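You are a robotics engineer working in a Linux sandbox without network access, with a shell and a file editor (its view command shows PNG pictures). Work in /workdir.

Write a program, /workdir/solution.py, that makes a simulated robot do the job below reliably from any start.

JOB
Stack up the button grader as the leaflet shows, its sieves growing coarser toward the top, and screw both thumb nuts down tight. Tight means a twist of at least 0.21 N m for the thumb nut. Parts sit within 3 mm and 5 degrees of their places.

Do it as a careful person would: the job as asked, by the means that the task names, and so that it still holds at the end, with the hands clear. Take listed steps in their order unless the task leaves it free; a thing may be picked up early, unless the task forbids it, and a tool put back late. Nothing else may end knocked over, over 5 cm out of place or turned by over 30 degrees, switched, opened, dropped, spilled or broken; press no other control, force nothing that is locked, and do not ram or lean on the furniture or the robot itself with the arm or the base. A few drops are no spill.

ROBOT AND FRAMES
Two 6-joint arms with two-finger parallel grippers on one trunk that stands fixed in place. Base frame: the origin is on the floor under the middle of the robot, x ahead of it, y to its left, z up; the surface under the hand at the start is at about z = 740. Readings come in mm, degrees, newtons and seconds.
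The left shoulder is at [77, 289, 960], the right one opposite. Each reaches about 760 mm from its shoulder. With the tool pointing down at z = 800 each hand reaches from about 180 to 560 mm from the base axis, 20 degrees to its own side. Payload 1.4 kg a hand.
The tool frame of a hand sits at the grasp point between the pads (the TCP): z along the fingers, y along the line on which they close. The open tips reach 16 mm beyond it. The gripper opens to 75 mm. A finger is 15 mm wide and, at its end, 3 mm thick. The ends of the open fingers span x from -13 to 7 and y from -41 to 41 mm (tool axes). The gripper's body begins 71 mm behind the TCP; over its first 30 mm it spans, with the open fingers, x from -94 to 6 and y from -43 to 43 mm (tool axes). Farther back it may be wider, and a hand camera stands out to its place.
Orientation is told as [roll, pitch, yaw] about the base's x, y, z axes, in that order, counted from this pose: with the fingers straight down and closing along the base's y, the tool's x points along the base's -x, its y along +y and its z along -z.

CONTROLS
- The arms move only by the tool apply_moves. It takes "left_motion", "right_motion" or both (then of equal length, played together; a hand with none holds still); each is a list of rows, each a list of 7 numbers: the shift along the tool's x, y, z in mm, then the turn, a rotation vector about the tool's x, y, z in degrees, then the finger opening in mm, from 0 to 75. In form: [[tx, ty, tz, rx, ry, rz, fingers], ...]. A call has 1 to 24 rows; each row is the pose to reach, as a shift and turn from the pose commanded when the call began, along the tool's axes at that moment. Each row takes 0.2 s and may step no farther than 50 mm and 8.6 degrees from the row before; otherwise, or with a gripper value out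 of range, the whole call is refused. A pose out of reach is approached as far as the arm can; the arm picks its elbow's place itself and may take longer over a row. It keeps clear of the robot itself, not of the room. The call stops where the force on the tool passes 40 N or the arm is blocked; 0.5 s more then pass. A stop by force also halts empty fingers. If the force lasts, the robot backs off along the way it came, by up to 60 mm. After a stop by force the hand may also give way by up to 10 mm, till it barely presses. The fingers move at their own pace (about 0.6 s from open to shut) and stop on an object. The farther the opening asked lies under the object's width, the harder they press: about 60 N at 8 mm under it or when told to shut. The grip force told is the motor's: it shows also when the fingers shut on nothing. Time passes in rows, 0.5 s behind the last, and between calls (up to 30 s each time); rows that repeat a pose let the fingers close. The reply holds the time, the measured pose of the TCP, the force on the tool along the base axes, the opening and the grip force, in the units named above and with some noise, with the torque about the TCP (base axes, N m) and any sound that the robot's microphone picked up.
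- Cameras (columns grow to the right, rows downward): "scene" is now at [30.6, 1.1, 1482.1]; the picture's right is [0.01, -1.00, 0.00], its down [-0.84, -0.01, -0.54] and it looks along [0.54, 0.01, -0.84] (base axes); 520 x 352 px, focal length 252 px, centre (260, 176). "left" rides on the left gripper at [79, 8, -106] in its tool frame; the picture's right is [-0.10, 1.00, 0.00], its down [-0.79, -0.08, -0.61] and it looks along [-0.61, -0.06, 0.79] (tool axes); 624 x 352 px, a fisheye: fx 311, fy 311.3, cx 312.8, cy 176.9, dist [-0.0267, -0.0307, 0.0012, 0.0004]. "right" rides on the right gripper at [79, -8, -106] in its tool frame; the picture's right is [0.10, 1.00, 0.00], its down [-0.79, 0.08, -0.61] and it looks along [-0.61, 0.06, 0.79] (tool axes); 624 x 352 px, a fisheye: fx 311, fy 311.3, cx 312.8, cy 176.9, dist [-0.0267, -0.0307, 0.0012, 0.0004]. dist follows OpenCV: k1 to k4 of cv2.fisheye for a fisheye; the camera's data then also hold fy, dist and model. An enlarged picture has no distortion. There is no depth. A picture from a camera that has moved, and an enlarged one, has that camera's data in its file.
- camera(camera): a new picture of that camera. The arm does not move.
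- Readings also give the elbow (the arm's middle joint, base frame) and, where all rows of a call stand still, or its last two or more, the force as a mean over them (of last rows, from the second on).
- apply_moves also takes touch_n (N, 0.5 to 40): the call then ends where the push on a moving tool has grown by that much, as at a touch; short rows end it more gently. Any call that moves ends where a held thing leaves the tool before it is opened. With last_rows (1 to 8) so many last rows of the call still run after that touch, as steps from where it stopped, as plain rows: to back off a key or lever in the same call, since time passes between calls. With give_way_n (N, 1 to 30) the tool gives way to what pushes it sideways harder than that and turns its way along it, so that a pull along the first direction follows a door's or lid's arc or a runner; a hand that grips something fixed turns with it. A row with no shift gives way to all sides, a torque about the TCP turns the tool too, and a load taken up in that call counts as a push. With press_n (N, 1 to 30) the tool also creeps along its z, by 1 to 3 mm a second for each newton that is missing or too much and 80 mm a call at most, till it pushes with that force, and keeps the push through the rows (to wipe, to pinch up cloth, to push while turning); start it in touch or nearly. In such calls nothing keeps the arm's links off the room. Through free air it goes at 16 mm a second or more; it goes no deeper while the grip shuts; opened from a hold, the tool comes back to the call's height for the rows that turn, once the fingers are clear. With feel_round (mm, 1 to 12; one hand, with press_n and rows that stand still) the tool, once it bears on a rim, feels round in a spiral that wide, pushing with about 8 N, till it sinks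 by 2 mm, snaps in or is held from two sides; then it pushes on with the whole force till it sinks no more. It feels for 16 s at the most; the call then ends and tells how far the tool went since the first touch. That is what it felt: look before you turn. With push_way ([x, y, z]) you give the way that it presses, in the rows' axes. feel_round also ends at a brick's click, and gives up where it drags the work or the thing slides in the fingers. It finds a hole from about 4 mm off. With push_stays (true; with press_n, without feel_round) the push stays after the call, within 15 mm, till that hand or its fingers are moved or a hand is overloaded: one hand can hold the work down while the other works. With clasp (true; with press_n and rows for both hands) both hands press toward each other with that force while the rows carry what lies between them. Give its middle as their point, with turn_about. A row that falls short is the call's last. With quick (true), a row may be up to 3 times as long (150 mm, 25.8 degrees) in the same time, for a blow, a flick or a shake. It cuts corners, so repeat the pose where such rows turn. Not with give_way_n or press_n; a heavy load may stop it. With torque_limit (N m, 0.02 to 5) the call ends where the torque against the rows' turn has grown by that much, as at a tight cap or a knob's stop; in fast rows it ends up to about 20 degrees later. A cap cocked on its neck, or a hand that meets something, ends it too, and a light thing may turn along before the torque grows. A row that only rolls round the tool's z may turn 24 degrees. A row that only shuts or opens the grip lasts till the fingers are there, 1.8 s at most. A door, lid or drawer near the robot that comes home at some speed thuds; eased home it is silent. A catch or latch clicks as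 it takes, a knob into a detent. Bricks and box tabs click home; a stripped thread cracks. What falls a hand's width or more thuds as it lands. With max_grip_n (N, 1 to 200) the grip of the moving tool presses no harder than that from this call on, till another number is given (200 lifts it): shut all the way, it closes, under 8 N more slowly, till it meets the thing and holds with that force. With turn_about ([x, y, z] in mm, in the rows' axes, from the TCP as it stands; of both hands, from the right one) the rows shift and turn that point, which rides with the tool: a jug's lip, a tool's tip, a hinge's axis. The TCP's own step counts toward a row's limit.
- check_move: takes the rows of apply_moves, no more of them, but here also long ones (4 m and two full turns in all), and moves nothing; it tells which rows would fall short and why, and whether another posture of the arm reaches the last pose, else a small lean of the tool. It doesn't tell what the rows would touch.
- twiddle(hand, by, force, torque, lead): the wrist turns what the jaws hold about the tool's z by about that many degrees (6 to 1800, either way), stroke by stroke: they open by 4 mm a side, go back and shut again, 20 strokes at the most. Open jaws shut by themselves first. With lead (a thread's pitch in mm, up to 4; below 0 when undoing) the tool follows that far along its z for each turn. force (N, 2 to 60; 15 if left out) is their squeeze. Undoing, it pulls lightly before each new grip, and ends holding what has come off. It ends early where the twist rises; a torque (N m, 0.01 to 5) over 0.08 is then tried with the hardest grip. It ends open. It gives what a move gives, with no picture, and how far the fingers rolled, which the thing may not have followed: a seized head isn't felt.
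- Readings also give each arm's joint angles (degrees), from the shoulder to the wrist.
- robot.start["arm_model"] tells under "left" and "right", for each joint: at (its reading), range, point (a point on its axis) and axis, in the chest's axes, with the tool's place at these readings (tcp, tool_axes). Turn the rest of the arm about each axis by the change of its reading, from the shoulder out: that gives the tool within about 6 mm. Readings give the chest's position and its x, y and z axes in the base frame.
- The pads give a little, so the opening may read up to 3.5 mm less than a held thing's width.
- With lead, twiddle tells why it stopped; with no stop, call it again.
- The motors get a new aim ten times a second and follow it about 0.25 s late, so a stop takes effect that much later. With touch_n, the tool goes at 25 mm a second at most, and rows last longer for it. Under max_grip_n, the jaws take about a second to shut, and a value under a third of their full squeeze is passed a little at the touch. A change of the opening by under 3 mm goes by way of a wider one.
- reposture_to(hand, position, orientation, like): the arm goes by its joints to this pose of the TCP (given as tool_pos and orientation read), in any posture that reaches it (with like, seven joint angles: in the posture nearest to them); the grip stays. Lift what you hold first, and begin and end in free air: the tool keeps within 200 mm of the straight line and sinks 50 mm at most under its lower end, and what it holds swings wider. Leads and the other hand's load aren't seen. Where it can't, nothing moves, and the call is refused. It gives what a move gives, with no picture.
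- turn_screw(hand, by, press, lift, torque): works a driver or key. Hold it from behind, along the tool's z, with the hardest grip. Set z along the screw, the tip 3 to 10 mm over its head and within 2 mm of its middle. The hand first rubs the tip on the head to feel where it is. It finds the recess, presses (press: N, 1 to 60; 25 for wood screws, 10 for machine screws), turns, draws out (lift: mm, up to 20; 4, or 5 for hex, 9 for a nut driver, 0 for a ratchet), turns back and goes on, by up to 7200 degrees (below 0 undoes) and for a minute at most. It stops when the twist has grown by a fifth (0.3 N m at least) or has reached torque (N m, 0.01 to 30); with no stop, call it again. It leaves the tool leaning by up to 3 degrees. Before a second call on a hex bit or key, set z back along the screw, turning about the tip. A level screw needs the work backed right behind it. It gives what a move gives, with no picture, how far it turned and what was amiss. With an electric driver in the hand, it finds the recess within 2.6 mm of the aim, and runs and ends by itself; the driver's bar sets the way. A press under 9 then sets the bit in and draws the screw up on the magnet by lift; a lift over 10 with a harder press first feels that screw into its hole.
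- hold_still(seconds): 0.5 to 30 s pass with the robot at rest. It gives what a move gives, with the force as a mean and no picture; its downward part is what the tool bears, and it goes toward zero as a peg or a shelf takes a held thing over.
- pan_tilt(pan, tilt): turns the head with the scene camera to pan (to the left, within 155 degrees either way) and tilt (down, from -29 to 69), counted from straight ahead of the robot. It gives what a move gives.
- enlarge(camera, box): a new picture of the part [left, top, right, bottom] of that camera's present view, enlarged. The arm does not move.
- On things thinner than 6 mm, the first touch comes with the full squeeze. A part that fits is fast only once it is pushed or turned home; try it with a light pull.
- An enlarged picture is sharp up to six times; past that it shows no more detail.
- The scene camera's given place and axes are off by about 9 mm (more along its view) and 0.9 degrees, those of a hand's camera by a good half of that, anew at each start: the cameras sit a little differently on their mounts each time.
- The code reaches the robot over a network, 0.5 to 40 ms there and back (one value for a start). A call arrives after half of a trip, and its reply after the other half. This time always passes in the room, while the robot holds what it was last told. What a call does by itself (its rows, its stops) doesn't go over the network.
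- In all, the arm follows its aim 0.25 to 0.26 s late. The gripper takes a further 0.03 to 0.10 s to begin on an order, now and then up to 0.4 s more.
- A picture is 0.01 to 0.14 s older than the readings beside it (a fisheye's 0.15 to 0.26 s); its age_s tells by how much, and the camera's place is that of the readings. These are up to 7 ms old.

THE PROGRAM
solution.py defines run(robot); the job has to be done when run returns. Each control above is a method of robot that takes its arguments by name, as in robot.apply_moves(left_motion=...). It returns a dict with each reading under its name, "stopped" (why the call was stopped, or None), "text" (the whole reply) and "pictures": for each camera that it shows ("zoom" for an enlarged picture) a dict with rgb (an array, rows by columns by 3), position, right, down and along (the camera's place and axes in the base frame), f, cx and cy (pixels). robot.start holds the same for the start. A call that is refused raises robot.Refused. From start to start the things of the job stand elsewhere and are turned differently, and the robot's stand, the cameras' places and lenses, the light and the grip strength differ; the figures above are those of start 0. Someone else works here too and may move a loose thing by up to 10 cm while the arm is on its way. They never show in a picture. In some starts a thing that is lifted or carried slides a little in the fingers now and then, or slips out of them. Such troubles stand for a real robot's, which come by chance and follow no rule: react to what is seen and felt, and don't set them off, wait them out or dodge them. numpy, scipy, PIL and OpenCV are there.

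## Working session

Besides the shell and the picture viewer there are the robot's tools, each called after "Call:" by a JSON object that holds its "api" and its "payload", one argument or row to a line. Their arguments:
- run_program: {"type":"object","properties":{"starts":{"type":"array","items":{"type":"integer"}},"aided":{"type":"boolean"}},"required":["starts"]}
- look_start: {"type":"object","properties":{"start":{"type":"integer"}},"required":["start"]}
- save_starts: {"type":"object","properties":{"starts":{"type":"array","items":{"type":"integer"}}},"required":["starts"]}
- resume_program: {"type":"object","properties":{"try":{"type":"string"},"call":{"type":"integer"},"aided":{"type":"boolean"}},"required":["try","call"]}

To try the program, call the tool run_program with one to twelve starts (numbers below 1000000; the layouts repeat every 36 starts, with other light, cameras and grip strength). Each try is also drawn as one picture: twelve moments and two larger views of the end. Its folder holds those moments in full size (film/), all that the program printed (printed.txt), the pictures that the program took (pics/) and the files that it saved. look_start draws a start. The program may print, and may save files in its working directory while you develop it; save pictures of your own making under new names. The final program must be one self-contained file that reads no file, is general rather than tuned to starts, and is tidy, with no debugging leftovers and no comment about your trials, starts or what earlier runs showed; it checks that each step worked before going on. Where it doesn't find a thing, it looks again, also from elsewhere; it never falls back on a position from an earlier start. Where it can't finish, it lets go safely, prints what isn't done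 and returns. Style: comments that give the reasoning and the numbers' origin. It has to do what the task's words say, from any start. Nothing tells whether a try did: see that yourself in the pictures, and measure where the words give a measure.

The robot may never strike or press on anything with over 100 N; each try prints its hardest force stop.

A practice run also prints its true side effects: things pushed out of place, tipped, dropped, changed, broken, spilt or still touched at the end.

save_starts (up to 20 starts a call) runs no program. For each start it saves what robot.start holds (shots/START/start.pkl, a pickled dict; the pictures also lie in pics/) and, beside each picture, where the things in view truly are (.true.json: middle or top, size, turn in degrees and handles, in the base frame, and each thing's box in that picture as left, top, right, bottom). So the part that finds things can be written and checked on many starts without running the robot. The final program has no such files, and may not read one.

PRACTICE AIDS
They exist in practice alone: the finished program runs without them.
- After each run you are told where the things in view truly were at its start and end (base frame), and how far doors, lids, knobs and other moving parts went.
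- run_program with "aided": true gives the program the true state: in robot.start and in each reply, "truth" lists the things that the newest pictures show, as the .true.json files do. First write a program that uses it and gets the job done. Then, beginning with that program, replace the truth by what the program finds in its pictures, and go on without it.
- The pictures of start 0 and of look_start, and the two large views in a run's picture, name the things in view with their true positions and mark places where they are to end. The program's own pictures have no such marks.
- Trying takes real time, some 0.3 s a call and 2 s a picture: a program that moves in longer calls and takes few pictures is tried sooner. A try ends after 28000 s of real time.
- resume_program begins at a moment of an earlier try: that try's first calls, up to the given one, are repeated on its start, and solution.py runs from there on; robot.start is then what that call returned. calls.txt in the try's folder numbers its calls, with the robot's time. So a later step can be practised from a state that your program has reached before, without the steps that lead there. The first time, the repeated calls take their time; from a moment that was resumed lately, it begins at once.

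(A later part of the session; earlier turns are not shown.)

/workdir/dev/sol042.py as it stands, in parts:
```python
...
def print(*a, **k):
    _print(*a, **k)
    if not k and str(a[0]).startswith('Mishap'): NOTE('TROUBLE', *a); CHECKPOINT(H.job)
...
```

Call:
{"api": "run_program", "payload": {
  "starts": [32,33,34,35,62,252,255,256,258,267]
}}

```text
start 32: the program ran to its end; ended at 1838 s after 1101 calls; force stops 0; side effects: none; picture: runs/044_start32/film.png
truly, at the start (base frame, mm): grader base middle [643.0, -11.0, 828.0], turned -68.0 degrees; catch pan middle [384.0, -222.0, 755.0], turned -60.0 degrees; pink sieve middle [673.0, 238.0, 755.0], turned -75.0 degrees; teal sieve middle [524.0, -209.0, 755.0], turned 83.0 degrees; orange sieve middle [393.0, 174.0, 755.0], turned -90.0 degrees; purple sieve middle [663.0, -209.0, 755.0], turned -7.0 degrees; grader lid middle [520.0, 160.0, 757.0], turned -90.0 degrees; clamp bar middle [454.0, 5.0, 746.0], turned -102.0 degrees; collar middle [520.0, -5.0, 745.0], turned 70.0 degrees; collar middle [322.0, 74.0, 745.0], turned -1.0 degrees; thumb nut middle [388.0, -81.0, 750.0], turned 174.0 degrees; thumb nut middle [340.0, -7.0, 750.0], turned -87.0 degrees; teal box left front ear middle [404.0, -371.0, 741.0], turned to -0.0 degrees (shut 90.0, open 0.0); teal box left side middle [493.0, -371.0, 741.0], turned to 0.0 degrees (shut 90.0, open 0.0); blue t-shirt middle [449.0, 410.0, 762.0], its own corners (two of the hem, then the upper outer ends) [[423.0, 426.0, 741.0], [466.0, 378.0, 776.0], [463.0, 330.0, 773.0], [413.0, 511.0, 746.0]], the middle of its top edge [552.0, 348.0, 744.0], 25% lying open; teal box left back ear middle [579.0, -371.0, 741.0], turned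 to 0.0 degrees (shut 90.0, open 0.0)
truly, at the end (base frame, mm): grader base middle [584.0, 0.0, 828.0], turned -54.0 degrees; catch pan middle [584.0, 0.0, 770.0], turned -26.0 degrees; pink sieve middle [583.0, 0.0, 794.0], turned -102.0 degrees; teal sieve middle [583.0, 0.0, 818.0], turned 75.0 degrees; orange sieve middle [584.0, 0.0, 842.0], turned -139.0 degrees; purple sieve middle [584.0, 0.0, 866.0], turned 0.0 degrees; grader lid middle [584.0, 0.0, 892.0], turned -114.0 degrees; clamp bar middle [584.0, -1.0, 891.0], turned 126.0 degrees; collar middle [544.0, 54.0, 902.0], turned 88.0 degrees; collar middle [624.0, -55.0, 902.0], turned -32.0 degrees; thumb nut middle [545.0, 54.0, 917.0], turned -26.0 degrees; thumb nut middle [624.0, -54.0, 918.0], turned 58.0 degrees; teal box inner wall middle [355.0, -500.0, 741.0], turned to -0.0 degrees (shut 90.0, open 0.0); teal box wall top middle [381.0, -500.0, 741.0], turned to -0.0 degrees (shut 90.0, open 0.0); teal box front wall middle [406.0, -500.0, 741.0], turned to -0.0 degrees (shut 90.0, open 0.0); teal box left front ear middle [404.0, -371.0, 741.0], turned to -0.0 degrees (shut 90.0, open 0.0)
truly, parts that move: teal box left front ear turns from 90 (shut) to 0 (open) degrees: -0 at the start, -0 to -0 on the way, -0 at the end; teal box left side turns from 90 (shut) to 0 (open) degrees: 0 at the start, 0 to 0 on the way, 0 at the end; teal box left back ear turns from 90 (shut) to 0 (open) degrees: 0 at the start, 0 to 0 on the way, 0 at the end; teal box inner wall turns from 90 (shut) to 0 (open) degrees: -0 at the start, -0 to -0 on the way, -0 at the end; teal box wall top turns from 90 (shut) to 0 (open) degrees: -0 at the start, -0 to -0 on the way, -0 at the end; teal box front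 wall turns from 90 (shut) to 0 (open) degrees: -0 at the start, -0 to -0 on the way, -0 at the end; teal box left lid wing turns from 90 (shut) to 0 (open) degrees: 0 at the start, 0 to 0 on the way, 0 at the end; teal box lid flap turns from 90 (shut) to 0 (open) degrees: 0 at the start, 0 to 0 on the way, 0 at the end
The grader is stacked up and tight.

start 33: the program ran to its end; ended at 1367 s after 904 calls; force stops 0; side effects: none; picture: runs/044_start33/film.png
truly, at the start (base frame, mm): grader base middle [616.0, -83.0, 828.0], turned -84.0 degrees; catch pan middle [298.0, -235.0, 755.0], turned -174.0 degrees; pink sieve middle [618.0, 88.0, 755.0], turned 87.0 degrees; teal sieve middle [464.0, -264.0, 755.0], turned 71.0 degrees; orange sieve middle [300.0, 127.0, 755.0], turned -50.0 degrees; purple sieve middle [610.0, -250.0, 755.0], turned -78.0 degrees; grader lid middle [461.0, 150.0, 757.0], turned -88.0 degrees; clamp bar middle [465.0, -7.0, 746.0], turned -68.0 degrees; collar middle [364.0, -151.0, 745.0], turned 112.0 degrees; collar middle [474.0, -168.0, 745.0], turned -36.0 degrees; thumb nut middle [335.0, 17.0, 750.0], turned 42.0 degrees; thumb nut middle [352.0, -94.0, 750.0], turned -115.0 degrees; teal box left front ear middle [354.0, -371.0, 741.0], turned to -0.0 degrees (shut 90.0, open 0.0); teal box left side middle [443.0, -371.0, 741.0], turned to 0.0 degrees (shut 90.0, open 0.0); teal box left back ear middle [529.0, -371.0, 741.0], turned to 0.0 degrees (shut 90.0, open 0.0); teal box wall top middle [331.0, -500.0, 741.0], turned to -0.0 degrees (shut 90.0, open 0.0)
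truly, at the end (base frame, mm): grader base middle [589.0, -97.0, 828.0], turned -105.0 degrees; catch pan middle [589.0, -97.0, 770.0], turned -75.0 degrees; pink sieve middle [588.0, -97.0, 794.0], turned 69.0 degrees; teal sieve middle [588.0, -97.0, 818.0], turned 121.0 degrees; orange sieve middle [587.0, -97.0, 842.0], turned -88.0 degrees; purple sieve middle [587.0, -97.0, 866.0], turned -87.0 degrees; grader lid middle [588.0, -97.0, 892.0], turned -110.0 degrees; clamp bar middle [589.0, -97.0, 891.0], turned -105.0 degrees; collar middle [606.0, -33.0, 902.0], turned 105.0 degrees; collar middle [572.0, -162.0, 902.0], turned -23.0 degrees; thumb nut middle [571.0, -162.0, 918.0], turned 170.0 degrees; thumb nut middle [606.0, -32.0, 917.0], turned 35.0 degrees; teal box inner wall middle [305.0, -500.0, 741.0], turned to -0.0 degrees (shut 90.0, open 0.0); teal box wall top middle [331.0, -500.0, 741.0], turned to -0.0 degrees (shut 90.0, open 0.0); teal box front wall middle [356.0, -500.0, 741.0], turned to -0.0 degrees (shut 90.0, open 0.0); blue t-shirt middle [399.0, 410.0, 762.0], its own corners (two of the hem, then the upper outer ends) [[373.0, 426.0, 741.0], [416.0, 378.0, 776.0], [413.0, 330.0, 773.0], [363.0, 511.0, 746.0]], the middle of its top edge [502.0, 348.0, 744.0], 25% lying open
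truly, parts that move: teal box left front ear turns from 90 (shut) to 0 (open) degrees: -0 at the start, -0 to -0 on the way, -0 at the end; teal box left side turns from 90 (shut) to 0 (open) degrees: 0 at the start, 0 to 0 on the way, 0 at the end; teal box left back ear turns from 90 (shut) to 0 (open) degrees: 0 at the start, 0 to 0 on the way, 0 at the end; teal box wall top turns from 90 (shut) to 0 (open) degrees: -0 at the start, -0 to -0 on the way, -0 at the end; teal box inner wall turns from 90 (shut) to 0 (open) degrees: -0 at the start, -0 to -0 on the way, -0 at the end; teal box front wall turns from 90 (shut) to 0 (open) degrees: -0 at the start, -0 to -0 on the way, -0 at the end; teal box left lid wing turns from 90 (shut) to 0 (open) degrees: 0 at the start, 0 to 0 on the way, 0 at the end
The grader is stacked up and tight.

start 34: the program ran to its end; ended at 1442 s after 963 calls; force stops 0; side effects: none; picture: runs/044_start34/film.png
truly, at the start (base frame, mm): grader base middle [593.0, 43.0, 828.0], turned -179.0 degrees; catch pan middle [282.0, -257.0, 755.0], turned 92.0 degrees; pink sieve middle [608.0, 189.0, 755.0], turned 27.0 degrees; teal sieve middle [423.0, -242.0, 755.0], turned -79.0 degrees; orange sieve middle [316.0, 112.0, 755.0], turned -2.0 degrees; purple sieve middle [607.0, -254.0, 755.0], turned 170.0 degrees; grader lid middle [452.0, 185.0, 757.0], turned -23.0 degrees; clamp bar middle [573.0, -86.0, 746.0], turned 176.0 degrees; collar middle [319.0, -27.0, 745.0], turned 79.0 degrees; collar middle [373.0, -132.0, 745.0], turned -178.0 degrees; thumb nut middle [393.0, -42.0, 750.0], turned -1.0 degrees; thumb nut middle [425.0, -113.0, 750.0], turned -120.0 degrees; teal box left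 front ear middle [354.0, -371.0, 741.0], turned to -0.0 degrees (shut 90.0, open 0.0); blue t-shirt middle [399.0, 411.0, 762.0], its own corners (two of the hem, then the upper outer ends) [[372.0, 426.0, 741.0], [416.0, 378.0, 776.0], [413.0, 330.0, 773.0], [363.0, 511.0, 746.0]], the middle of its top edge [502.0, 348.0, 744.0], 25% lying open; teal box left side middle [443.0, -371.0, 741.0], turned to 0.0 degrees (shut 90.0, open 0.0); teal box left back ear middle [529.0, -371.0, 741.0], turned to 0.0 degrees (shut 90.0, open 0.0)
truly, at the end (base frame, mm): grader base middle [572.0, 56.0, 828.0], turned -166.0 degrees; catch pan middle [572.0, 55.0, 770.0], turned 137.0 degrees; pink sieve middle [572.0, 55.0, 794.0], turned 4.0 degrees; teal sieve middle [571.0, 55.0, 818.0], turned -58.0 degrees; orange sieve middle [571.0, 55.0, 842.0], turned 32.0 degrees; purple sieve middle [572.0, 55.0, 866.0], turned -156.0 degrees; grader lid middle [572.0, 55.0, 892.0], turned -23.0 degrees; clamp bar middle [572.0, 55.0, 891.0], turned -166.0 degrees; collar middle [637.0, 71.0, 902.0], turned 110.0 degrees; collar middle [507.0, 39.0, 902.0], turned -156.0 degrees; thumb nut middle [637.0, 72.0, 917.0], turned -178.0 degrees; thumb nut middle [507.0, 40.0, 917.0], turned 44.0 degrees; teal box inner wall middle [305.0, -500.0, 741.0], turned to -0.0 degrees (shut 90.0, open 0.0); teal box wall top middle [331.0, -500.0, 741.0], turned to -0.0 degrees (shut 90.0, open 0.0); teal box front wall middle [357.0, -500.0, 741.0], turned to -0.0 degrees (shut 90.0, open 0.0); blue t-shirt middle [399.0, 411.0, 762.0], its own corners (two of the hem, then the upper outer ends) [[372.0, 426.0, 741.0], [416.0, 378.0, 776.0], [413.0, 330.0, 773.0], [363.0, 511.0, 746.0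]], the middle of its top edge [502.0, 348.0, 744.0], 25% lying open
truly, parts that move: teal box left front ear turns from 90 (shut) to 0 (open) degrees: -0 at the start, -0 to -0 on the way, -0 at the end; teal box left side turns from 90 (shut) to 0 (open) degrees: 0 at the start, 0 to 0 on the way, 0 at the end; teal box left back ear turns from 90 (shut) to 0 (open) degrees: 0 at the start, 0 to 0 on the way, 0 at the end; teal box inner wall turns from 90 (shut) to 0 (open) degrees: -0 at the start, -0 to -0 on the way, -0 at the end; teal box wall top turns from 90 (shut) to 0 (open) degrees: -0 at the start, -0 to -0 on the way, -0 at the end; teal box front wall turns from 90 (shut) to 0 (open) degrees: -0 at the start, -0 to -0 on the way, -0 at the end; teal box left lid wing turns from 90 (shut) to 0 (open) degrees: 0 at the start, 0 to 0 on the way, 0 at the end; teal box lid turns from 90 (shut) to 0 (open) degrees: -0 at the start, -0 to -0 on the way, -0 at the end
Mishap: the catch pan does not sit right.
The grader is stacked up and tight.

start 35: the program ran to its end; ended at 1217 s after 794 calls; force stops 0; side effects: none; picture: runs/044_start35/film.png
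truly, at the start (base frame, mm): grader base middle [551.0, -94.0, 828.0], turned 70.0 degrees; catch pan middle [267.0, -287.0, 755.0], turned 100.0 degrees; pink sieve middle [572.0, 99.0, 755.0], turned -88.0 degrees; teal sieve middle [427.0, -297.0, 755.0], turned -99.0 degrees; orange sieve middle [288.0, 171.0, 755.0], turned -123.0 degrees; purple sieve middle [581.0, -295.0, 755.0], turned 156.0 degrees; grader lid middle [442.0, 88.0, 757.0], turned -100.0 degrees; clamp bar middle [339.0, -75.0, 746.0], turned -89.0 degrees; collar middle [412.0, -175.0, 745.0], turned -85.0 degrees; collar middle [246.0, -97.0, 745.0], turned 36.0 degrees; thumb nut middle [246.0, 14.0, 750.0], turned 85.0 degrees; thumb nut middle [269.0, -183.0, 750.0], turned -105.0 degrees; teal box left front ear middle [304.0, -421.0, 741.0], turned to -0.0 degrees (shut 90.0, open 0.0); teal box left side middle [393.0, -421.0, 741.0], turned to 0.0 degrees (shut 90.0, open 0.0); teal box left back ear middle [479.0, -421.0, 741.0], turned to 0.0 degrees (shut 90.0, open 0.0); blue t-shirt middle [349.0, 360.0, 762.0], its own corners (two of the hem, then the upper outer ends) [[323.0, 376.0, 741.0], [366.0, 328.0, 776.0], [363.0, 280.0, 773.0], [313.0, 461.0, 746.0]], the middle of its top edge [452.0, 298.0, 744.0], 25% lying open
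truly, at the end (base frame, mm): grader base middle [551.0, -94.0, 828.0], turned 70.0 degrees; catch pan middle [552.0, -94.0, 770.0], turned -131.0 degrees; pink sieve middle [552.0, -95.0, 794.0], turned -104.0 degrees; teal sieve middle [551.0, -95.0, 818.0], turned -42.0 degrees; orange sieve middle [552.0, -94.0, 842.0], turned -177.0 degrees; purple sieve middle [551.0, -94.0, 866.0], turned -172.0 degrees; grader lid middle [551.0, -94.0, 892.0], turned -123.0 degrees; clamp bar middle [551.0, -95.0, 891.0], turned -109.0 degrees; collar middle [529.0, -158.0, 902.0], turned -79.0 degrees; collar middle [574.0, -31.0, 902.0], turned 108.0 degrees; thumb nut middle [574.0, -31.0, 918.0], turned -168.0 degrees; thumb nut middle [529.0, -157.0, 917.0], turned -60.0 degrees; teal box inner wall middle [255.0, -550.0, 741.0], turned to -0.0 degrees (shut 90.0, open 0.0); teal box left front ear middle [304.0, -421.0, 741.0], turned to -0.0 degrees (shut 90.0, open 0.0); teal box wall top middle [281.0, -550.0, 741.0], turned to -0.0 degrees (shut 90.0, open 0.0); teal box front wall middle [306.0, -550.0, 741.0], turned to -0.0 degrees (shut 90.0, open 0.0)
truly, parts that move: teal box left front ear turns from 90 (shut) to 0 (open) degrees: -0 at the start, -0 to -0 on the way, -0 at the end; teal box left side turns from 90 (shut) to 0 (open) degrees: 0 at the start, 0 to 0 on the way, 0 at the end; teal box left back ear turns from 90 (shut) to 0 (open) degrees: 0 at the start, 0 to 0 on the way, 0 at the end; teal box inner wall turns from 90 (shut) to 0 (open) degrees: -0 at the start, -0 to -0 on the way, -0 at the end; teal box wall top turns from 90 (shut) to 0 (open) degrees: -0 at the start, -0 to -0 on the way, -0 at the end; teal box front wall turns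 from 90 (shut) to 0 (open) degrees: -0 at the start, -0 to -0 on the way, -0 at the end; teal box left lid wing turns from 90 (shut) to 0 (open) degrees: 0 at the start, 0 to 0 on the way, 0 at the end
The grader is stacked up and tight.

start 62: the program ran to its end; ended at 1322 s after 843 calls; force stops 0; side effects: none; picture: runs/044_start62/film.png
truly, at the start (base frame, mm): grader base middle [546.0, -7.0, 828.0], turned -90.0 degrees; catch pan middle [362.0, -263.0, 755.0], turned 142.0 degrees; pink sieve middle [677.0, 99.0, 755.0], turned -82.0 degrees; teal sieve middle [503.0, -261.0, 755.0], turned 84.0 degrees; orange sieve middle [365.0, 236.0, 755.0], turned -69.0 degrees; purple sieve middle [656.0, -202.0, 755.0], turned -95.0 degrees; grader lid middle [507.0, 199.0, 757.0], turned 1.0 degrees; clamp bar middle [409.0, -89.0, 746.0], turned -93.0 degrees; collar middle [656.0, -61.0, 745.0], turned 152.0 degrees; collar middle [418.0, 121.0, 745.0], turned -172.0 degrees; thumb nut middle [338.0, -45.0, 750.0], turned 176.0 degrees; thumb nut middle [339.0, -154.0, 750.0], turned -71.0 degrees; blue t-shirt middle [449.0, 411.0, 762.0], its own corners (two of the hem, then the upper outer ends) [[422.0, 426.0, 741.0], [466.0, 378.0, 776.0], [463.0, 330.0, 773.0], [413.0, 511.0, 746.0]], the middle of its top edge [552.0, 348.0, 744.0], 25% lying open; teal box left front ear middle [404.0, -371.0, 741.0], turned to -0.0 degrees (shut 90.0, open 0.0); teal box left side middle [493.0, -371.0, 741.0], turned to 0.0 degrees (shut 90.0, open 0.0); teal box inner wall middle [355.0, -500.0, 741.0], turned to -0.0 degrees (shut 90.0, open 0.0)
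truly, at the end (base frame, mm): grader base middle [545.0, -7.0, 828.0], turned -91.0 degrees; catch pan middle [545.0, -7.0, 770.0], turned 157.0 degrees; pink sieve middle [545.0, -6.0, 794.0], turned -90.0 degrees; teal sieve middle [544.0, -7.0, 818.0], turned 139.0 degrees; orange sieve middle [545.0, -7.0, 842.0], turned -102.0 degrees; purple sieve middle [545.0, -7.0, 866.0], turned -61.0 degrees; grader lid middle [545.0, -7.0, 892.0], turned -15.0 degrees; clamp bar middle [546.0, -7.0, 891.0], turned -91.0 degrees; collar middle [545.0, -73.0, 902.0], turned 126.0 degrees; collar middle [547.0, 60.0, 902.0], turned 167.0 degrees; thumb nut middle [544.0, -74.0, 917.0], turned -86.0 degrees; thumb nut middle [546.0, 60.0, 918.0], turned 174.0 degrees; teal box inner wall middle [355.0, -500.0, 741.0], turned to -0.0 degrees (shut 90.0, open 0.0); teal box wall top middle [381.0, -500.0, 741.0], turned to -0.0 degrees (shut 90.0, open 0.0); teal box front wall middle [407.0, -500.0, 741.0], turned to -0.0 degrees (shut 90.0, open 0.0); teal box left front ear middle [404.0, -371.0, 741.0], turned to -0.0 degrees (shut 90.0, open 0.0)
truly, parts that move: teal box left front ear turns from 90 (shut) to 0 (open) degrees: -0 at the start, -0 to -0 on the way, -0 at the end; teal box left side turns from 90 (shut) to 0 (open) degrees: 0 at the start, 0 to 0 on the way, 0 at the end; teal box inner wall turns from 90 (shut) to 0 (open) degrees: -0 at the start, -0 to -0 on the way, -0 at the end; teal box wall top turns from 90 (shut) to 0 (open) degrees: -0 at the start, -0 to -0 on the way, -0 at the end; teal box front wall turns from 90 (shut) to 0 (open) degrees: -0 at the start, -0 to -0 on the way, -0 at the end; teal box left back ear turns from 90 (shut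) to 0 (open) degrees: 0 at the start, 0 to 0 on the way, 0 at the end; teal box left lid wing turns from 90 (shut) to 0 (open) degrees: 0 at the start, 0 to 0 on the way, 0 at the end
The grader is stacked up and tight.

start 252: the program ran to its end; ended at 1408 s after 879 calls; force stops 0; side effects: none; picture: runs/044_start252/film.png
truly, at the start (base frame, mm): grader base middle [540.0, -43.0, 828.0], turned -92.0 degrees; catch pan middle [386.0, -253.0, 755.0], turned -108.0 degrees; pink sieve middle [660.0, 201.0, 755.0], turned -167.0 degrees; teal sieve middle [519.0, -233.0, 755.0], turned -93.0 degrees; orange sieve middle [380.0, 188.0, 755.0], turned -74.0 degrees; purple sieve middle [663.0, -231.0, 755.0], turned -104.0 degrees; grader lid middle [517.0, 128.0, 757.0], turned -101.0 degrees; clamp bar middle [435.0, -36.0, 746.0], turned -92.0 degrees; collar middle [346.0, -19.0, 745.0], turned -69.0 degrees; collar middle [386.0, 47.0, 745.0], turned -117.0 degrees; thumb nut middle [330.0, 65.0, 750.0], turned -8.0 degrees; thumb nut middle [360.0, -97.0, 750.0], turned 29.0 degrees; teal box left front ear middle [404.0, -371.0, 741.0], turned to -0.0 degrees (shut 90.0, open 0.0); teal box left side middle [493.0, -371.0, 741.0], turned to 0.0 degrees (shut 90.0, open 0.0)
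truly, at the end (base frame, mm): grader base middle [541.0, -43.0, 828.0], turned -92.0 degrees; catch pan middle [541.0, -43.0, 770.0], turned -53.0 degrees; pink sieve middle [541.0, -44.0, 794.0], turned 155.0 degrees; teal sieve middle [541.0, -43.0, 818.0], turned -43.0 degrees; orange sieve middle [540.0, -43.0, 842.0], turned -81.0 degrees; purple sieve middle [540.0, -43.0, 866.0], turned -81.0 degrees; grader lid middle [541.0, -43.0, 892.0], turned -126.0 degrees; clamp bar middle [541.0, -43.0, 891.0], turned -92.0 degrees; collar middle [537.0, -110.0, 902.0], turned -82.0 degrees; collar middle [543.0, 24.0, 902.0], turned -100.0 degrees; thumb nut middle [538.0, -110.0, 917.0], turned 120.0 degrees; thumb nut middle [543.0, 24.0, 918.0], turned -138.0 degrees; teal box inner wall middle [355.0, -500.0, 741.0], turned to -0.0 degrees (shut 90.0, open 0.0); teal box wall top middle [381.0, -500.0, 741.0], turned to -0.0 degrees (shut 90.0, open 0.0); teal box front wall middle [406.0, -500.0, 741.0], turned to -0.0 degrees (shut 90.0, open 0.0); teal box left front ear middle [404.0, -371.0, 741.0], turned to -0.0 degrees (shut 90.0, open 0.0)
truly, parts that move: teal box left front ear turns from 90 (shut) to 0 (open) degrees: -0 at the start, -0 to -0 on the way, -0 at the end; teal box left side turns from 90 (shut) to 0 (open) degrees: 0 at the start, 0 to 0 on the way, 0 at the end; teal box inner wall turns from 90 (shut) to 0 (open) degrees: -0 at the start, -0 to -0 on the way, -0 at the end; teal box wall top turns from 90 (shut) to 0 (open) degrees: -0 at the start, -0 to -0 on the way, -0 at the end; teal box front wall turns from 90 (shut) to 0 (open) degrees: -0 at the start, -0 to -0 on the way, -0 at the end; teal box left back ear turns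 from 90 (shut) to 0 (open) degrees: 0 at the start, 0 to 0 on the way, 0 at the end; teal box left lid wing turns from 90 (shut) to 0 (open) degrees: 0 at the start, 0 to 0 on the way, 0 at the end
Mishap: the collar is not where it was seen.
The grader is stacked up and tight.

start 255: the program ran to its end; ended at 1443 s after 923 calls; force stops 0; side effects: none; picture: runs/044_start255/film.png
truly, at the start (base frame, mm): grader base middle [571.0, 11.0, 828.0], turned -16.0 degrees; catch pan middle [300.0, -247.0, 755.0], turned 33.0 degrees; pink sieve middle [614.0, 172.0, 755.0], turned -91.0 degrees; teal sieve middle [451.0, -236.0, 755.0], turned -163.0 degrees; orange sieve middle [329.0, 190.0, 755.0], turned 67.0 degrees; purple sieve middle [606.0, -148.0, 755.0], turned 94.0 degrees; grader lid middle [470.0, 173.0, 757.0], turned -86.0 degrees; clamp bar middle [380.0, -69.0, 746.0], turned -78.0 degrees; collar middle [281.0, -78.0, 745.0], turned -95.0 degrees; collar middle [507.0, -126.0, 745.0], turned -45.0 degrees; thumb nut middle [305.0, -3.0, 750.0], turned -132.0 degrees; thumb nut middle [351.0, 70.0, 750.0], turned 168.0 degrees; teal box left front ear middle [354.0, -371.0, 741.0], turned to -0.0 degrees (shut 90.0, open 0.0); teal box left side middle [443.0, -371.0, 741.0], turned to 0.0 degrees (shut 90.0, open 0.0); blue t-shirt middle [399.0, 411.0, 762.0], its own corners (two of the hem, then the upper outer ends) [[372.0, 426.0, 741.0], [416.0, 378.0, 776.0], [413.0, 330.0, 773.0], [363.0, 511.0, 746.0]], the middle of its top edge [502.0, 348.0, 744.0], 25% lying open; teal box left back ear middle [529.0, -371.0, 741.0], turned to 0.0 degrees (shut 90.0, open 0.0)
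truly, at the end (base frame, mm): grader base middle [571.0, 10.0, 828.0], turned -17.0 degrees; catch pan middle [570.0, 10.0, 770.0], turned 60.0 degrees; pink sieve middle [569.0, 10.0, 794.0], turned -133.0 degrees; teal sieve middle [570.0, 10.0, 818.0], turned -159.0 degrees; orange sieve middle [570.0, 10.0, 842.0], turned 39.0 degrees; purple sieve middle [570.0, 10.0, 866.0], turned 103.0 degrees; grader lid middle [570.0, 9.0, 892.0], turned -94.0 degrees; clamp bar middle [570.0, 9.0, 891.0], turned -17.0 degrees; collar middle [634.0, -11.0, 902.0], turned -145.0 degrees; collar middle [506.0, 28.0, 902.0], turned -10.0 degrees; thumb nut middle [635.0, -10.0, 918.0], turned 50.0 degrees; thumb nut middle [506.0, 29.0, 917.0], turned -71.0 degrees; teal box inner wall middle [305.0, -500.0, 741.0], turned to -0.0 degrees (shut 90.0, open 0.0); teal box wall top middle [331.0, -500.0, 741.0], turned to -0.0 degrees (shut 90.0, open 0.0); teal box front wall middle [357.0, -500.0, 741.0], turned to -0.0 degrees (shut 90.0, open 0.0); blue t-shirt middle [399.0, 411.0, 762.0], its own corners (two of the hem, then the upper outer ends) [[372.0, 426.0, 741.0], [416.0, 378.0, 776.0], [413.0, 330.0, 773.0], [363.0, 511.0, 746.0]], the middle of its top edge [502.0, 348.0, 744.0], 25% lying open
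truly, parts that move: teal box left front ear turns from 90 (shut) to 0 (open) degrees: -0 at the start, -0 to -0 on the way, -0 at the end; teal box left side turns from 90 (shut) to 0 (open) degrees: 0 at the start, 0 to 0 on the way, 0 at the end; teal box left back ear turns from 90 (shut) to 0 (open) degrees: 0 at the start, 0 to 0 on the way, 0 at the end; teal box inner wall turns from 90 (shut) to 0 (open) degrees: -0 at the start, -0 to -0 on the way, -0 at the end; teal box wall top turns from 90 (shut) to 0 (open) degrees: -0 at the start, -0 to -0 on the way, -0 at the end; teal box front wall turns from 90 (shut) to 0 (open) degrees: -0 at the start, -0 to -0 on the way, -0 at the end; teal box left lid wing turns from 90 (shut) to 0 (open) degrees: 0 at the start, 0 to 0 on the way, 0 at the end; teal box back wall turns from 90 (shut) to 0 (open) degrees: -0 at the start, -0 to -0 on the way, -0 at the end
Mishap: the collar is not where it was seen.
The grader is stacked up and tight.

start 256: the program ran to its end; ended at 1374 s after 865 calls; force stops 0; side effects: none; picture: runs/044_start256/film.png
truly, at the start (base frame, mm): grader base middle [575.0, 3.0, 828.0], turned 76.0 degrees; catch pan middle [348.0, -226.0, 755.0], turned -178.0 degrees; pink sieve middle [642.0, 210.0, 755.0], turned -98.0 degrees; teal sieve middle [472.0, -181.0, 755.0], turned -92.0 degrees; orange sieve middle [335.0, 216.0, 755.0], turned 30.0 degrees; purple sieve middle [626.0, -202.0, 755.0], turned 52.0 degrees; grader lid middle [475.0, 205.0, 757.0], turned -6.0 degrees; clamp bar middle [386.0, 46.0, 746.0], turned -81.0 degrees; collar middle [300.0, -90.0, 745.0], turned -26.0 degrees; collar middle [466.0, -58.0, 745.0], turned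 144.0 degrees; thumb nut middle [355.0, -75.0, 750.0], turned 26.0 degrees; thumb nut middle [299.0, 79.0, 750.0], turned 53.0 degrees; teal box left front ear middle [354.0, -321.0, 741.0], turned to -0.0 degrees (shut 90.0, open 0.0); teal box left side middle [443.0, -321.0, 741.0], turned to 0.0 degrees (shut 90.0, open 0.0); blue t-shirt middle [399.0, 460.0, 762.0], its own corners (two of the hem, then the upper outer ends) [[373.0, 476.0, 741.0], [416.0, 428.0, 776.0], [413.0, 380.0, 773.0], [363.0, 561.0, 746.0]], the middle of its top edge [502.0, 398.0, 744.0], 25% lying open; teal box left back ear middle [529.0, -321.0, 741.0], turned to 0.0 degrees (shut 90.0, open 0.0)
truly, at the end (base frame, mm): grader base middle [575.0, 3.0, 828.0], turned 75.0 degrees; catch pan middle [576.0, 3.0, 770.0], turned -117.0 degrees; pink sieve middle [575.0, 2.0, 794.0], turned -139.0 degrees; teal sieve middle [576.0, 3.0, 818.0], turned -70.0 degrees; orange sieve middle [576.0, 3.0, 842.0], turned -1.0 degrees; purple sieve middle [576.0, 3.0, 866.0], turned 75.0 degrees; grader lid middle [575.0, 3.0, 892.0], turned -14.0 degrees; clamp bar middle [575.0, 3.0, 891.0], turned -105.0 degrees; collar middle [592.0, 67.0, 902.0], turned 8.0 degrees; collar middle [559.0, -62.0, 902.0], turned 121.0 degrees; thumb nut middle [592.0, 68.0, 918.0], turned -137.0 degrees; thumb nut middle [558.0, -62.0, 917.0], turned 147.0 degrees; teal box inner wall middle [305.0, -450.0, 741.0], turned to -0.0 degrees (shut 90.0, open 0.0); teal box wall top middle [331.0, -450.0, 741.0], turned to -0.0 degrees (shut 90.0, open 0.0); teal box front wall middle [356.0, -450.0, 741.0], turned to -0.0 degrees (shut 90.0, open 0.0); blue t-shirt middle [399.0, 460.0, 762.0], its own corners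 (two of the hem, then the upper outer ends) [[373.0, 476.0, 741.0], [416.0, 428.0, 776.0], [413.0, 380.0, 773.0], [363.0, 561.0, 746.0]], the middle of its top edge [502.0, 398.0, 744.0], 25% lying open
truly, parts that move: teal box left front ear turns from 90 (shut) to 0 (open) degrees: -0 at the start, -0 to -0 on the way, -0 at the end; teal box left side turns from 90 (shut) to 0 (open) degrees: 0 at the start, 0 to 0 on the way, 0 at the end; teal box left back ear turns from 90 (shut) to 0 (open) degrees: 0 at the start, 0 to 0 on the way, 0 at the end; teal box inner wall turns from 90 (shut) to 0 (open) degrees: -0 at the start, -0 to -0 on the way, -0 at the end; teal box wall top turns from 90 (shut) to 0 (open) degrees: -0 at the start, -0 to -0 on the way, -0 at the end; teal box front wall turns from 90 (shut) to 0 (open) degrees: -0 at the start, -0 to -0 on the way, -0 at the end; teal box right front ear turns from 90 (shut) to 0 (open) degrees: -0 at the start, -0 to -0 on the way, -0 at the end; teal box left lid wing turns from 90 (shut) to 0 (open) degrees: 0 at the start, 0 to 0 on the way, 0 at the end
The grader is stacked up and tight.

start 258: the program ran to its end; ended at 1347 s after 864 calls; force stops 0; side effects: none; picture: runs/044_start258/film.png
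truly, at the start (base frame, mm): grader base middle [551.0, 104.0, 828.0], turned -94.0 degrees; catch pan middle [389.0, -118.0, 755.0], turned -89.0 degrees; pink sieve middle [678.0, 277.0, 755.0], turned -8.0 degrees; teal sieve middle [525.0, -72.0, 755.0], turned -92.0 degrees; orange sieve middle [389.0, 269.0, 755.0], turned -128.0 degrees; purple sieve middle [673.0, -113.0, 755.0], turned -140.0 degrees; grader lid middle [555.0, 281.0, 757.0], turned -92.0 degrees; clamp bar middle [427.0, 85.0, 746.0], turned -99.0 degrees; collar middle [503.0, -173.0, 745.0], turned 56.0 degrees; collar middle [359.0, 44.0, 745.0], turned -176.0 degrees; thumb nut middle [349.0, 138.0, 750.0], turned -89.0 degrees; thumb nut middle [670.0, 113.0, 750.0], turned 53.0 degrees; teal box inner wall middle [355.0, -400.0, 741.0], turned to -0.0 degrees (shut 90.0, open 0.0); teal box wall top middle [381.0, -400.0, 741.0], turned to -0.0 degrees (shut 90.0, open 0.0); teal box front wall middle [406.0, -400.0, 741.0], turned to -0.0 degrees (shut 90.0, open 0.0); teal box right front ear middle [404.0, -529.0, 741.0], turned to -0.0 degrees (shut 90.0, open 0.0)
truly, at the end (base frame, mm): grader base middle [534.0, 113.0, 828.0], turned -80.0 degrees; catch pan middle [534.0, 113.0, 770.0], turned -90.0 degrees; pink sieve middle [534.0, 113.0, 794.0], turned -42.0 degrees; teal sieve middle [534.0, 114.0, 818.0], turned -99.0 degrees; orange sieve middle [534.0, 113.0, 842.0], turned -177.0 degrees; purple sieve middle [534.0, 113.0, 866.0], turned -109.0 degrees; grader lid middle [533.0, 113.0, 892.0], turned -116.0 degrees; clamp bar middle [534.0, 113.0, 891.0], turned -80.0 degrees; collar middle [546.0, 48.0, 902.0], turned 75.0 degrees; collar middle [523.0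, 179.0, 902.0], turned -148.0 degrees; thumb nut middle [546.0, 47.0, 918.0], turned 98.0 degrees; thumb nut middle [523.0, 179.0, 917.0], turned -165.0 degrees; teal box inner wall middle [355.0, -400.0, 741.0], turned to -0.0 degrees (shut 90.0, open 0.0); teal box wall top middle [381.0, -400.0, 741.0], turned to -0.0 degrees (shut 90.0, open 0.0); teal box right front ear middle [404.0, -529.0, 741.0], turned to -0.0 degrees (shut 90.0, open 0.0); teal box front wall middle [406.0, -400.0, 741.0], turned to -0.0 degrees (shut 90.0, open 0.0)
truly, parts that move: teal box inner wall turns from 90 (shut) to 0 (open) degrees: -0 at the start, -0 to -0 on the way, -0 at the end; teal box wall top turns from 90 (shut) to 0 (open) degrees: -0 at the start, -0 to -0 on the way, -0 at the end; teal box front wall turns from 90 (shut) to 0 (open) degrees: -0 at the start, -0 to -0 on the way, -0 at the end; teal box right front ear turns from 90 (shut) to 0 (open) degrees: -0 at the start, -0 to -0 on the way, -0 at the end; teal box left front ear turns from 90 (shut) to 0 (open) degrees: -0 at the start, -0 to -0 on the way, -0 at the end; teal box left side turns from 90 (shut) to 0 (open) degrees: 0 at the start, 0 to 0 on the way, 0 at the end; teal box left back ear turns from 90 (shut) to 0 (open) degrees: 0 at the start, 0 to 0 on the way, 0 at the end; teal box left lid wing turns from 90 (shut) to 0 (open) degrees: 0 at the start, 0 to 0 on the way, 0 at the end
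Mishap: the clamp bar is not where it was seen.
The grader is stacked up and tight.

start 267: the program ran to its end; ended at 1386 s after 899 calls; force stops 0; side effects: none; picture: runs/044_start267/film.png
truly, at the start (base frame, mm): grader base middle [589.0, 57.0, 828.0], turned 54.0 degrees; catch pan middle [372.0, -141.0, 755.0], turned -162.0 degrees; pink sieve middle [659.0, 256.0, 755.0], turned -70.0 degrees; teal sieve middle [528.0, -116.0, 755.0], turned -94.0 degrees; orange sieve middle [381.0, 262.0, 755.0], turned -95.0 degrees; purple sieve middle [662.0, -172.0, 755.0], turned -69.0 degrees; grader lid middle [528.0, 254.0, 757.0], turned -90.0 degrees; clamp bar middle [445.0, 75.0, 746.0], turned -90.0 degrees; collar middle [332.0, 20.0, 745.0], turned -75.0 degrees; collar middle [392.0, 113.0, 745.0], turned 142.0 degrees; thumb nut middle [344.0, 171.0, 750.0], turned 137.0 degrees; thumb nut middle [385.0, -6.0, 750.0], turned 138.0 degrees; blue t-shirt middle [449.0, 510.0, 762.0], its own corners (two of the hem, then the upper outer ends) [[423.0, 526.0, 741.0], [466.0, 478.0, 776.0], [463.0, 430.0, 773.0], [413.0, 611.0, 746.0]], the middle of its top edge [552.0, 448.0, 744.0], 25% lying open; teal box left front ear middle [404.0, -271.0, 741.0], turned to -0.0 degrees (shut 90.0, open 0.0); teal box left side middle [493.0, -271.0, 741.0], turned to 0.0 degrees (shut 90.0, open 0.0); teal box inner wall middle [355.0, -400.0, 741.0], turned to -0.0 degrees (shut 90.0, open 0.0)
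truly, at the end (base frame, mm): grader base middle [555.0, 59.0, 828.0], turned 57.0 degrees; catch pan middle [555.0, 58.0, 770.0], turned -107.0 degrees; pink sieve middle [555.0, 59.0, 794.0], turned -46.0 degrees; teal sieve middle [555.0, 60.0, 818.0], turned -72.0 degrees; orange sieve middle [554.0, 60.0, 842.0], turned -70.0 degrees; purple sieve middle [555.0, 60.0, 866.0], turned -47.0 degrees; grader lid middle [555.0, 61.0, 892.0], turned -114.0 degrees; clamp bar middle [555.0, 60.0, 891.0], turned -123.0 degrees; collar middle [518.0, 3.0, 902.0], turned -56.0 degrees; collar middle [592.0, 114.0, 902.0], turned 154.0 degrees; thumb nut middle [592.0, 115.0, 917.0], turned -41.0 degrees; thumb nut middle [518.0, 3.0, 918.0], turned -55.0 degrees; teal box inner wall middle [355.0, -400.0, 741.0], turned to -0.0 degrees (shut 90.0, open 0.0); teal box wall top middle [381.0, -400.0, 741.0], turned to -0.0 degrees (shut 90.0, open 0.0); teal box right front ear middle [404.0, -529.0, 741.0], turned to -0.0 degrees (shut 90.0, open 0.0); blue t-shirt middle [449.0, 510.0, 762.0], its own corners (two of the hem, then the upper outer ends) [[423.0, 526.0, 741.0], [466.0, 478.0, 776.0], [463.0, 430.0, 773.0], [413.0, 611.0, 746.0]], the middle of its top edge [552.0, 448.0, 744.0], 25% lying open
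truly, parts that move: teal box left front ear turns from 90 (shut) to 0 (open) degrees: -0 at the start, -0 to -0 on the way, -0 at the end; teal box left side turns from 90 (shut) to 0 (open) degrees: 0 at the start, 0 to 0 on the way, 0 at the end; teal box inner wall turns from 90 (shut) to 0 (open) degrees: -0 at the start, -0 to -0 on the way, -0 at the end; teal box wall top turns from 90 (shut) to 0 (open) degrees: -0 at the start, -0 to -0 on the way, -0 at the end; teal box right front ear turns from 90 (shut) to 0 (open) degrees: -0 at the start, -0 to -0 on the way, -0 at the end; teal box front wall turns from 90 (shut) to 0 (open) degrees: -0 at the start, -0 to -0 on the way, -0 at the end; teal box left back ear turns from 90 (shut) to 0 (open) degrees: 0 at the start, 0 to 0 on the way, 0 at the end; teal box left lid wing turns from 90 (shut) to 0 (open) degrees: 0 at the start, 0 to 0 on the way, 0 at the end
The grader is stacked up and tight.
```

View /workdir/runs/044_start34/film.png

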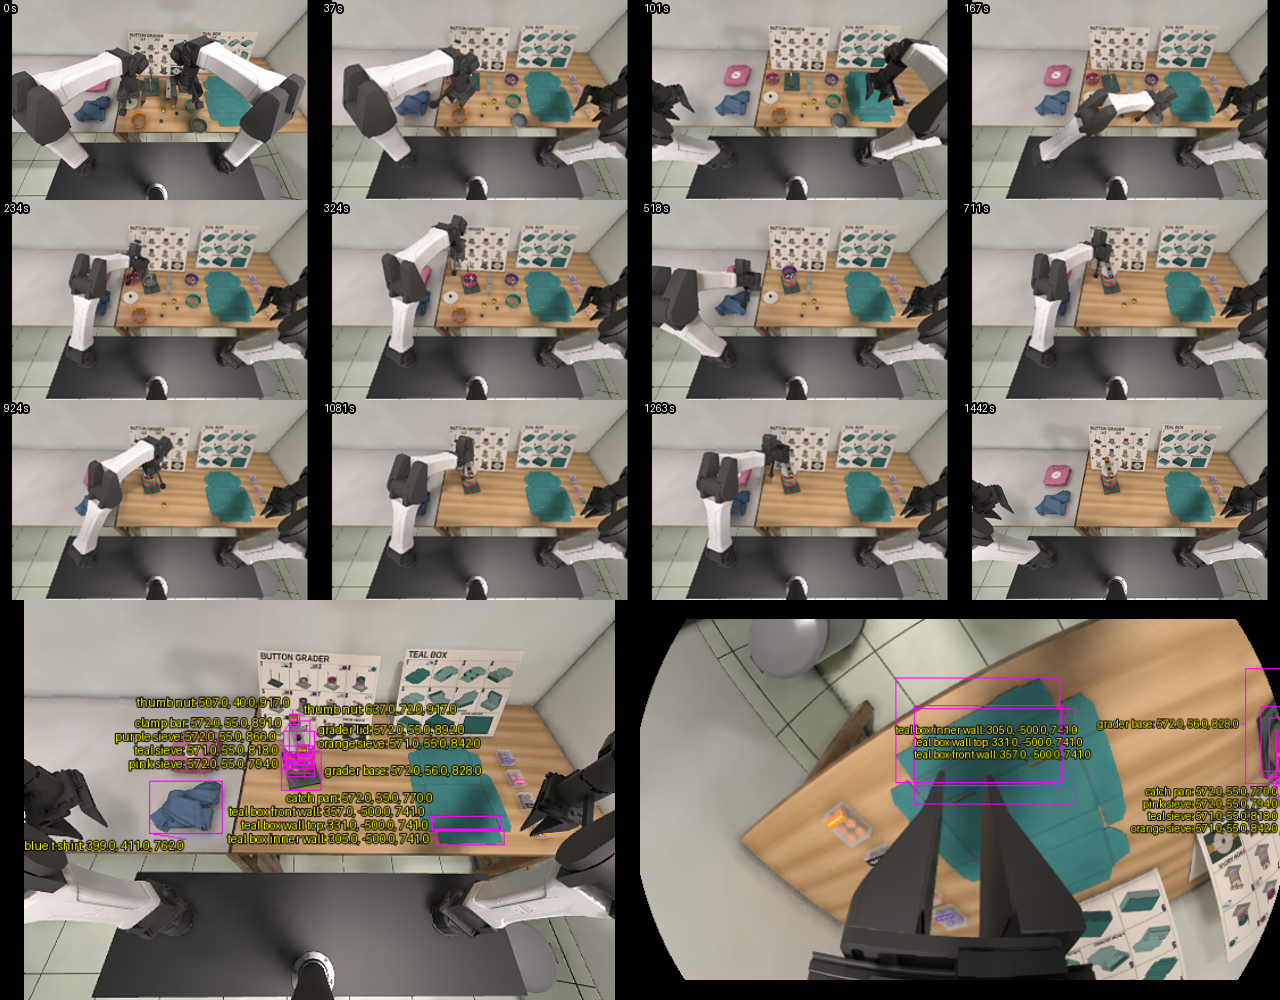

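View /workdir/runs/044_start32/film.png

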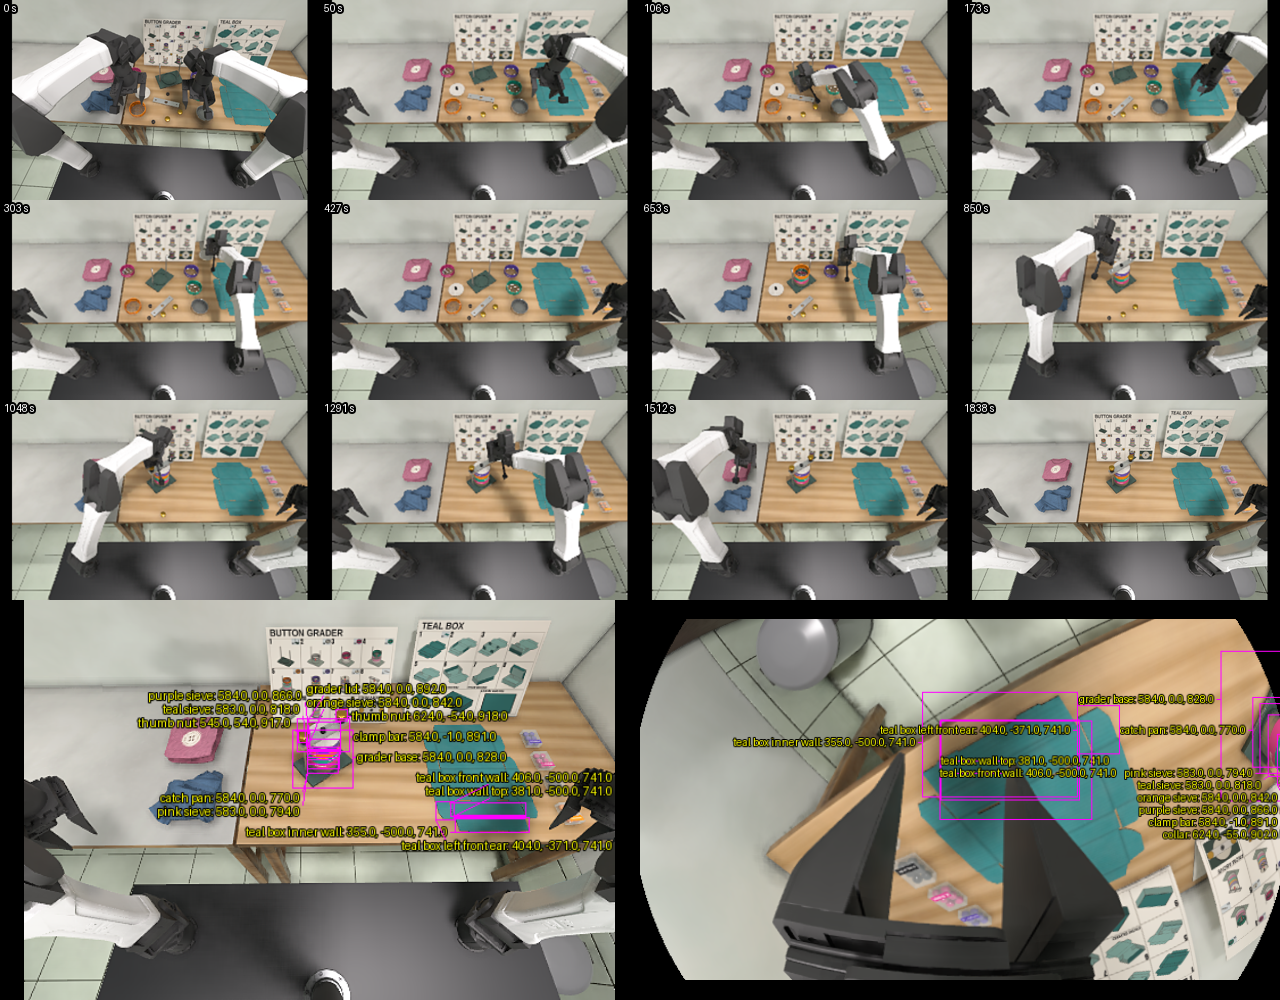

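```bash
cd /workdir; cmp solution.py dev/final044.py && cmp solution.py runs/044_start32/solution.py && echo same; grep -n -i -E "truth|pickle|open\(|NOTE\(|debug|trial|start [0-9]|run [0-9]" solution.py; grep -n "print(" solution.py; for r in runs/044_*; do echo "$r: $(tr '\n' ' ' < $r/printed.txt)"; done
```

```text
same
834:        out = footprint(part, spin(yaw), spots)
862:                match[:, footprint(other) < min(shape.radius, 16) - 6] = 0
873:            match[:, footprint(part, place) < 14] = 0
911:        self.credit[footprint(part) < 10] /= 2
931:def footprint(part, place=None, points=GRID, spread=False):
940:        return np.minimum(footprint(part, place, points), footprint(part, place, points - behind))
1440:        ours = np.any([footprint(part, spread=True) < 12 for part in self.parts if part.known], 0)
1678:        room = np.min([footprint(self.base, site) for site in sites], axis=0)
1680:                if part.known and part.parent is None and (room[footprint(part) < 0] < 12).any()]
1693:            if cost + 1.5 < best and self.room.floor[footprint(self.base, sites[-1]) < 0].all():
1703:        room = np.min([room, *(footprint(self.base, site) - 10 for site in sites),
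1704:                       *(footprint(other) for other in self.stack
2240:            return print('No hand can reach the knob to set the stack upright.')
2323:                print(f'Mishap: {mishap}.')
2364:        print(f'Giving up: {trouble}.')
2368:    print(f"Not done: {'; '.join(faults)}." if faults else 'The grader is stacked up and tight.')
runs/044_start252: Mishap: the collar is not where it was seen. The grader is stacked up and tight. 
runs/044_start255: Mishap: the collar is not where it was seen. The grader is stacked up and tight. 
runs/044_start256: The grader is stacked up and tight. 
runs/044_start258: Mishap: the clamp bar is not where it was seen. The grader is stacked up and tight. 
runs/044_start267: The grader is stacked up and tight. 
runs/044_start32: The grader is stacked up and tight. 
runs/044_start33: The grader is stacked up and tight. 
runs/044_start34: Mishap: the catch pan does not sit right. The grader is stacked up and tight. 
runs/044_start35: The grader is stacked up and tight. 
runs/044_start62: The grader is stacked up and tight. 
```

```bash
cd /workdir && cmp solution.py dev/final044.py && echo identical && python3 -c "import ast;ast.parse(open('solution.py').read());print('parses')" && wc -l solution.py && grep -nE "open\(|pickle|truth|imwrite|\.save\(|np\.load" solution.py | head
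```

```text
identical
parses
2368 solution.py
702:        saved, error = belief.save(), np.zeros(len(self.belief.cov))
749:        saved = self.belief.save()
759:        part, saved, fits = line.thing, self.belief.save(), []
763:            fits.append((self.absorb(sight, [part], move)[part], self.belief.save()))
777:        saved = self.belief.save()
781:            doubted, scores = self.belief.save(), self.absorb(sight, grader)
803:        things, saved = list(shown), self.belief.save()
877:        saved, upright = self.belief.save(), part.shape.upright
889:                yield Fit(score - 0.02 * fallen, shape, self.belief.save())
1885:            sight, saved = self.peer(arm, *view), self.belief.save()
```

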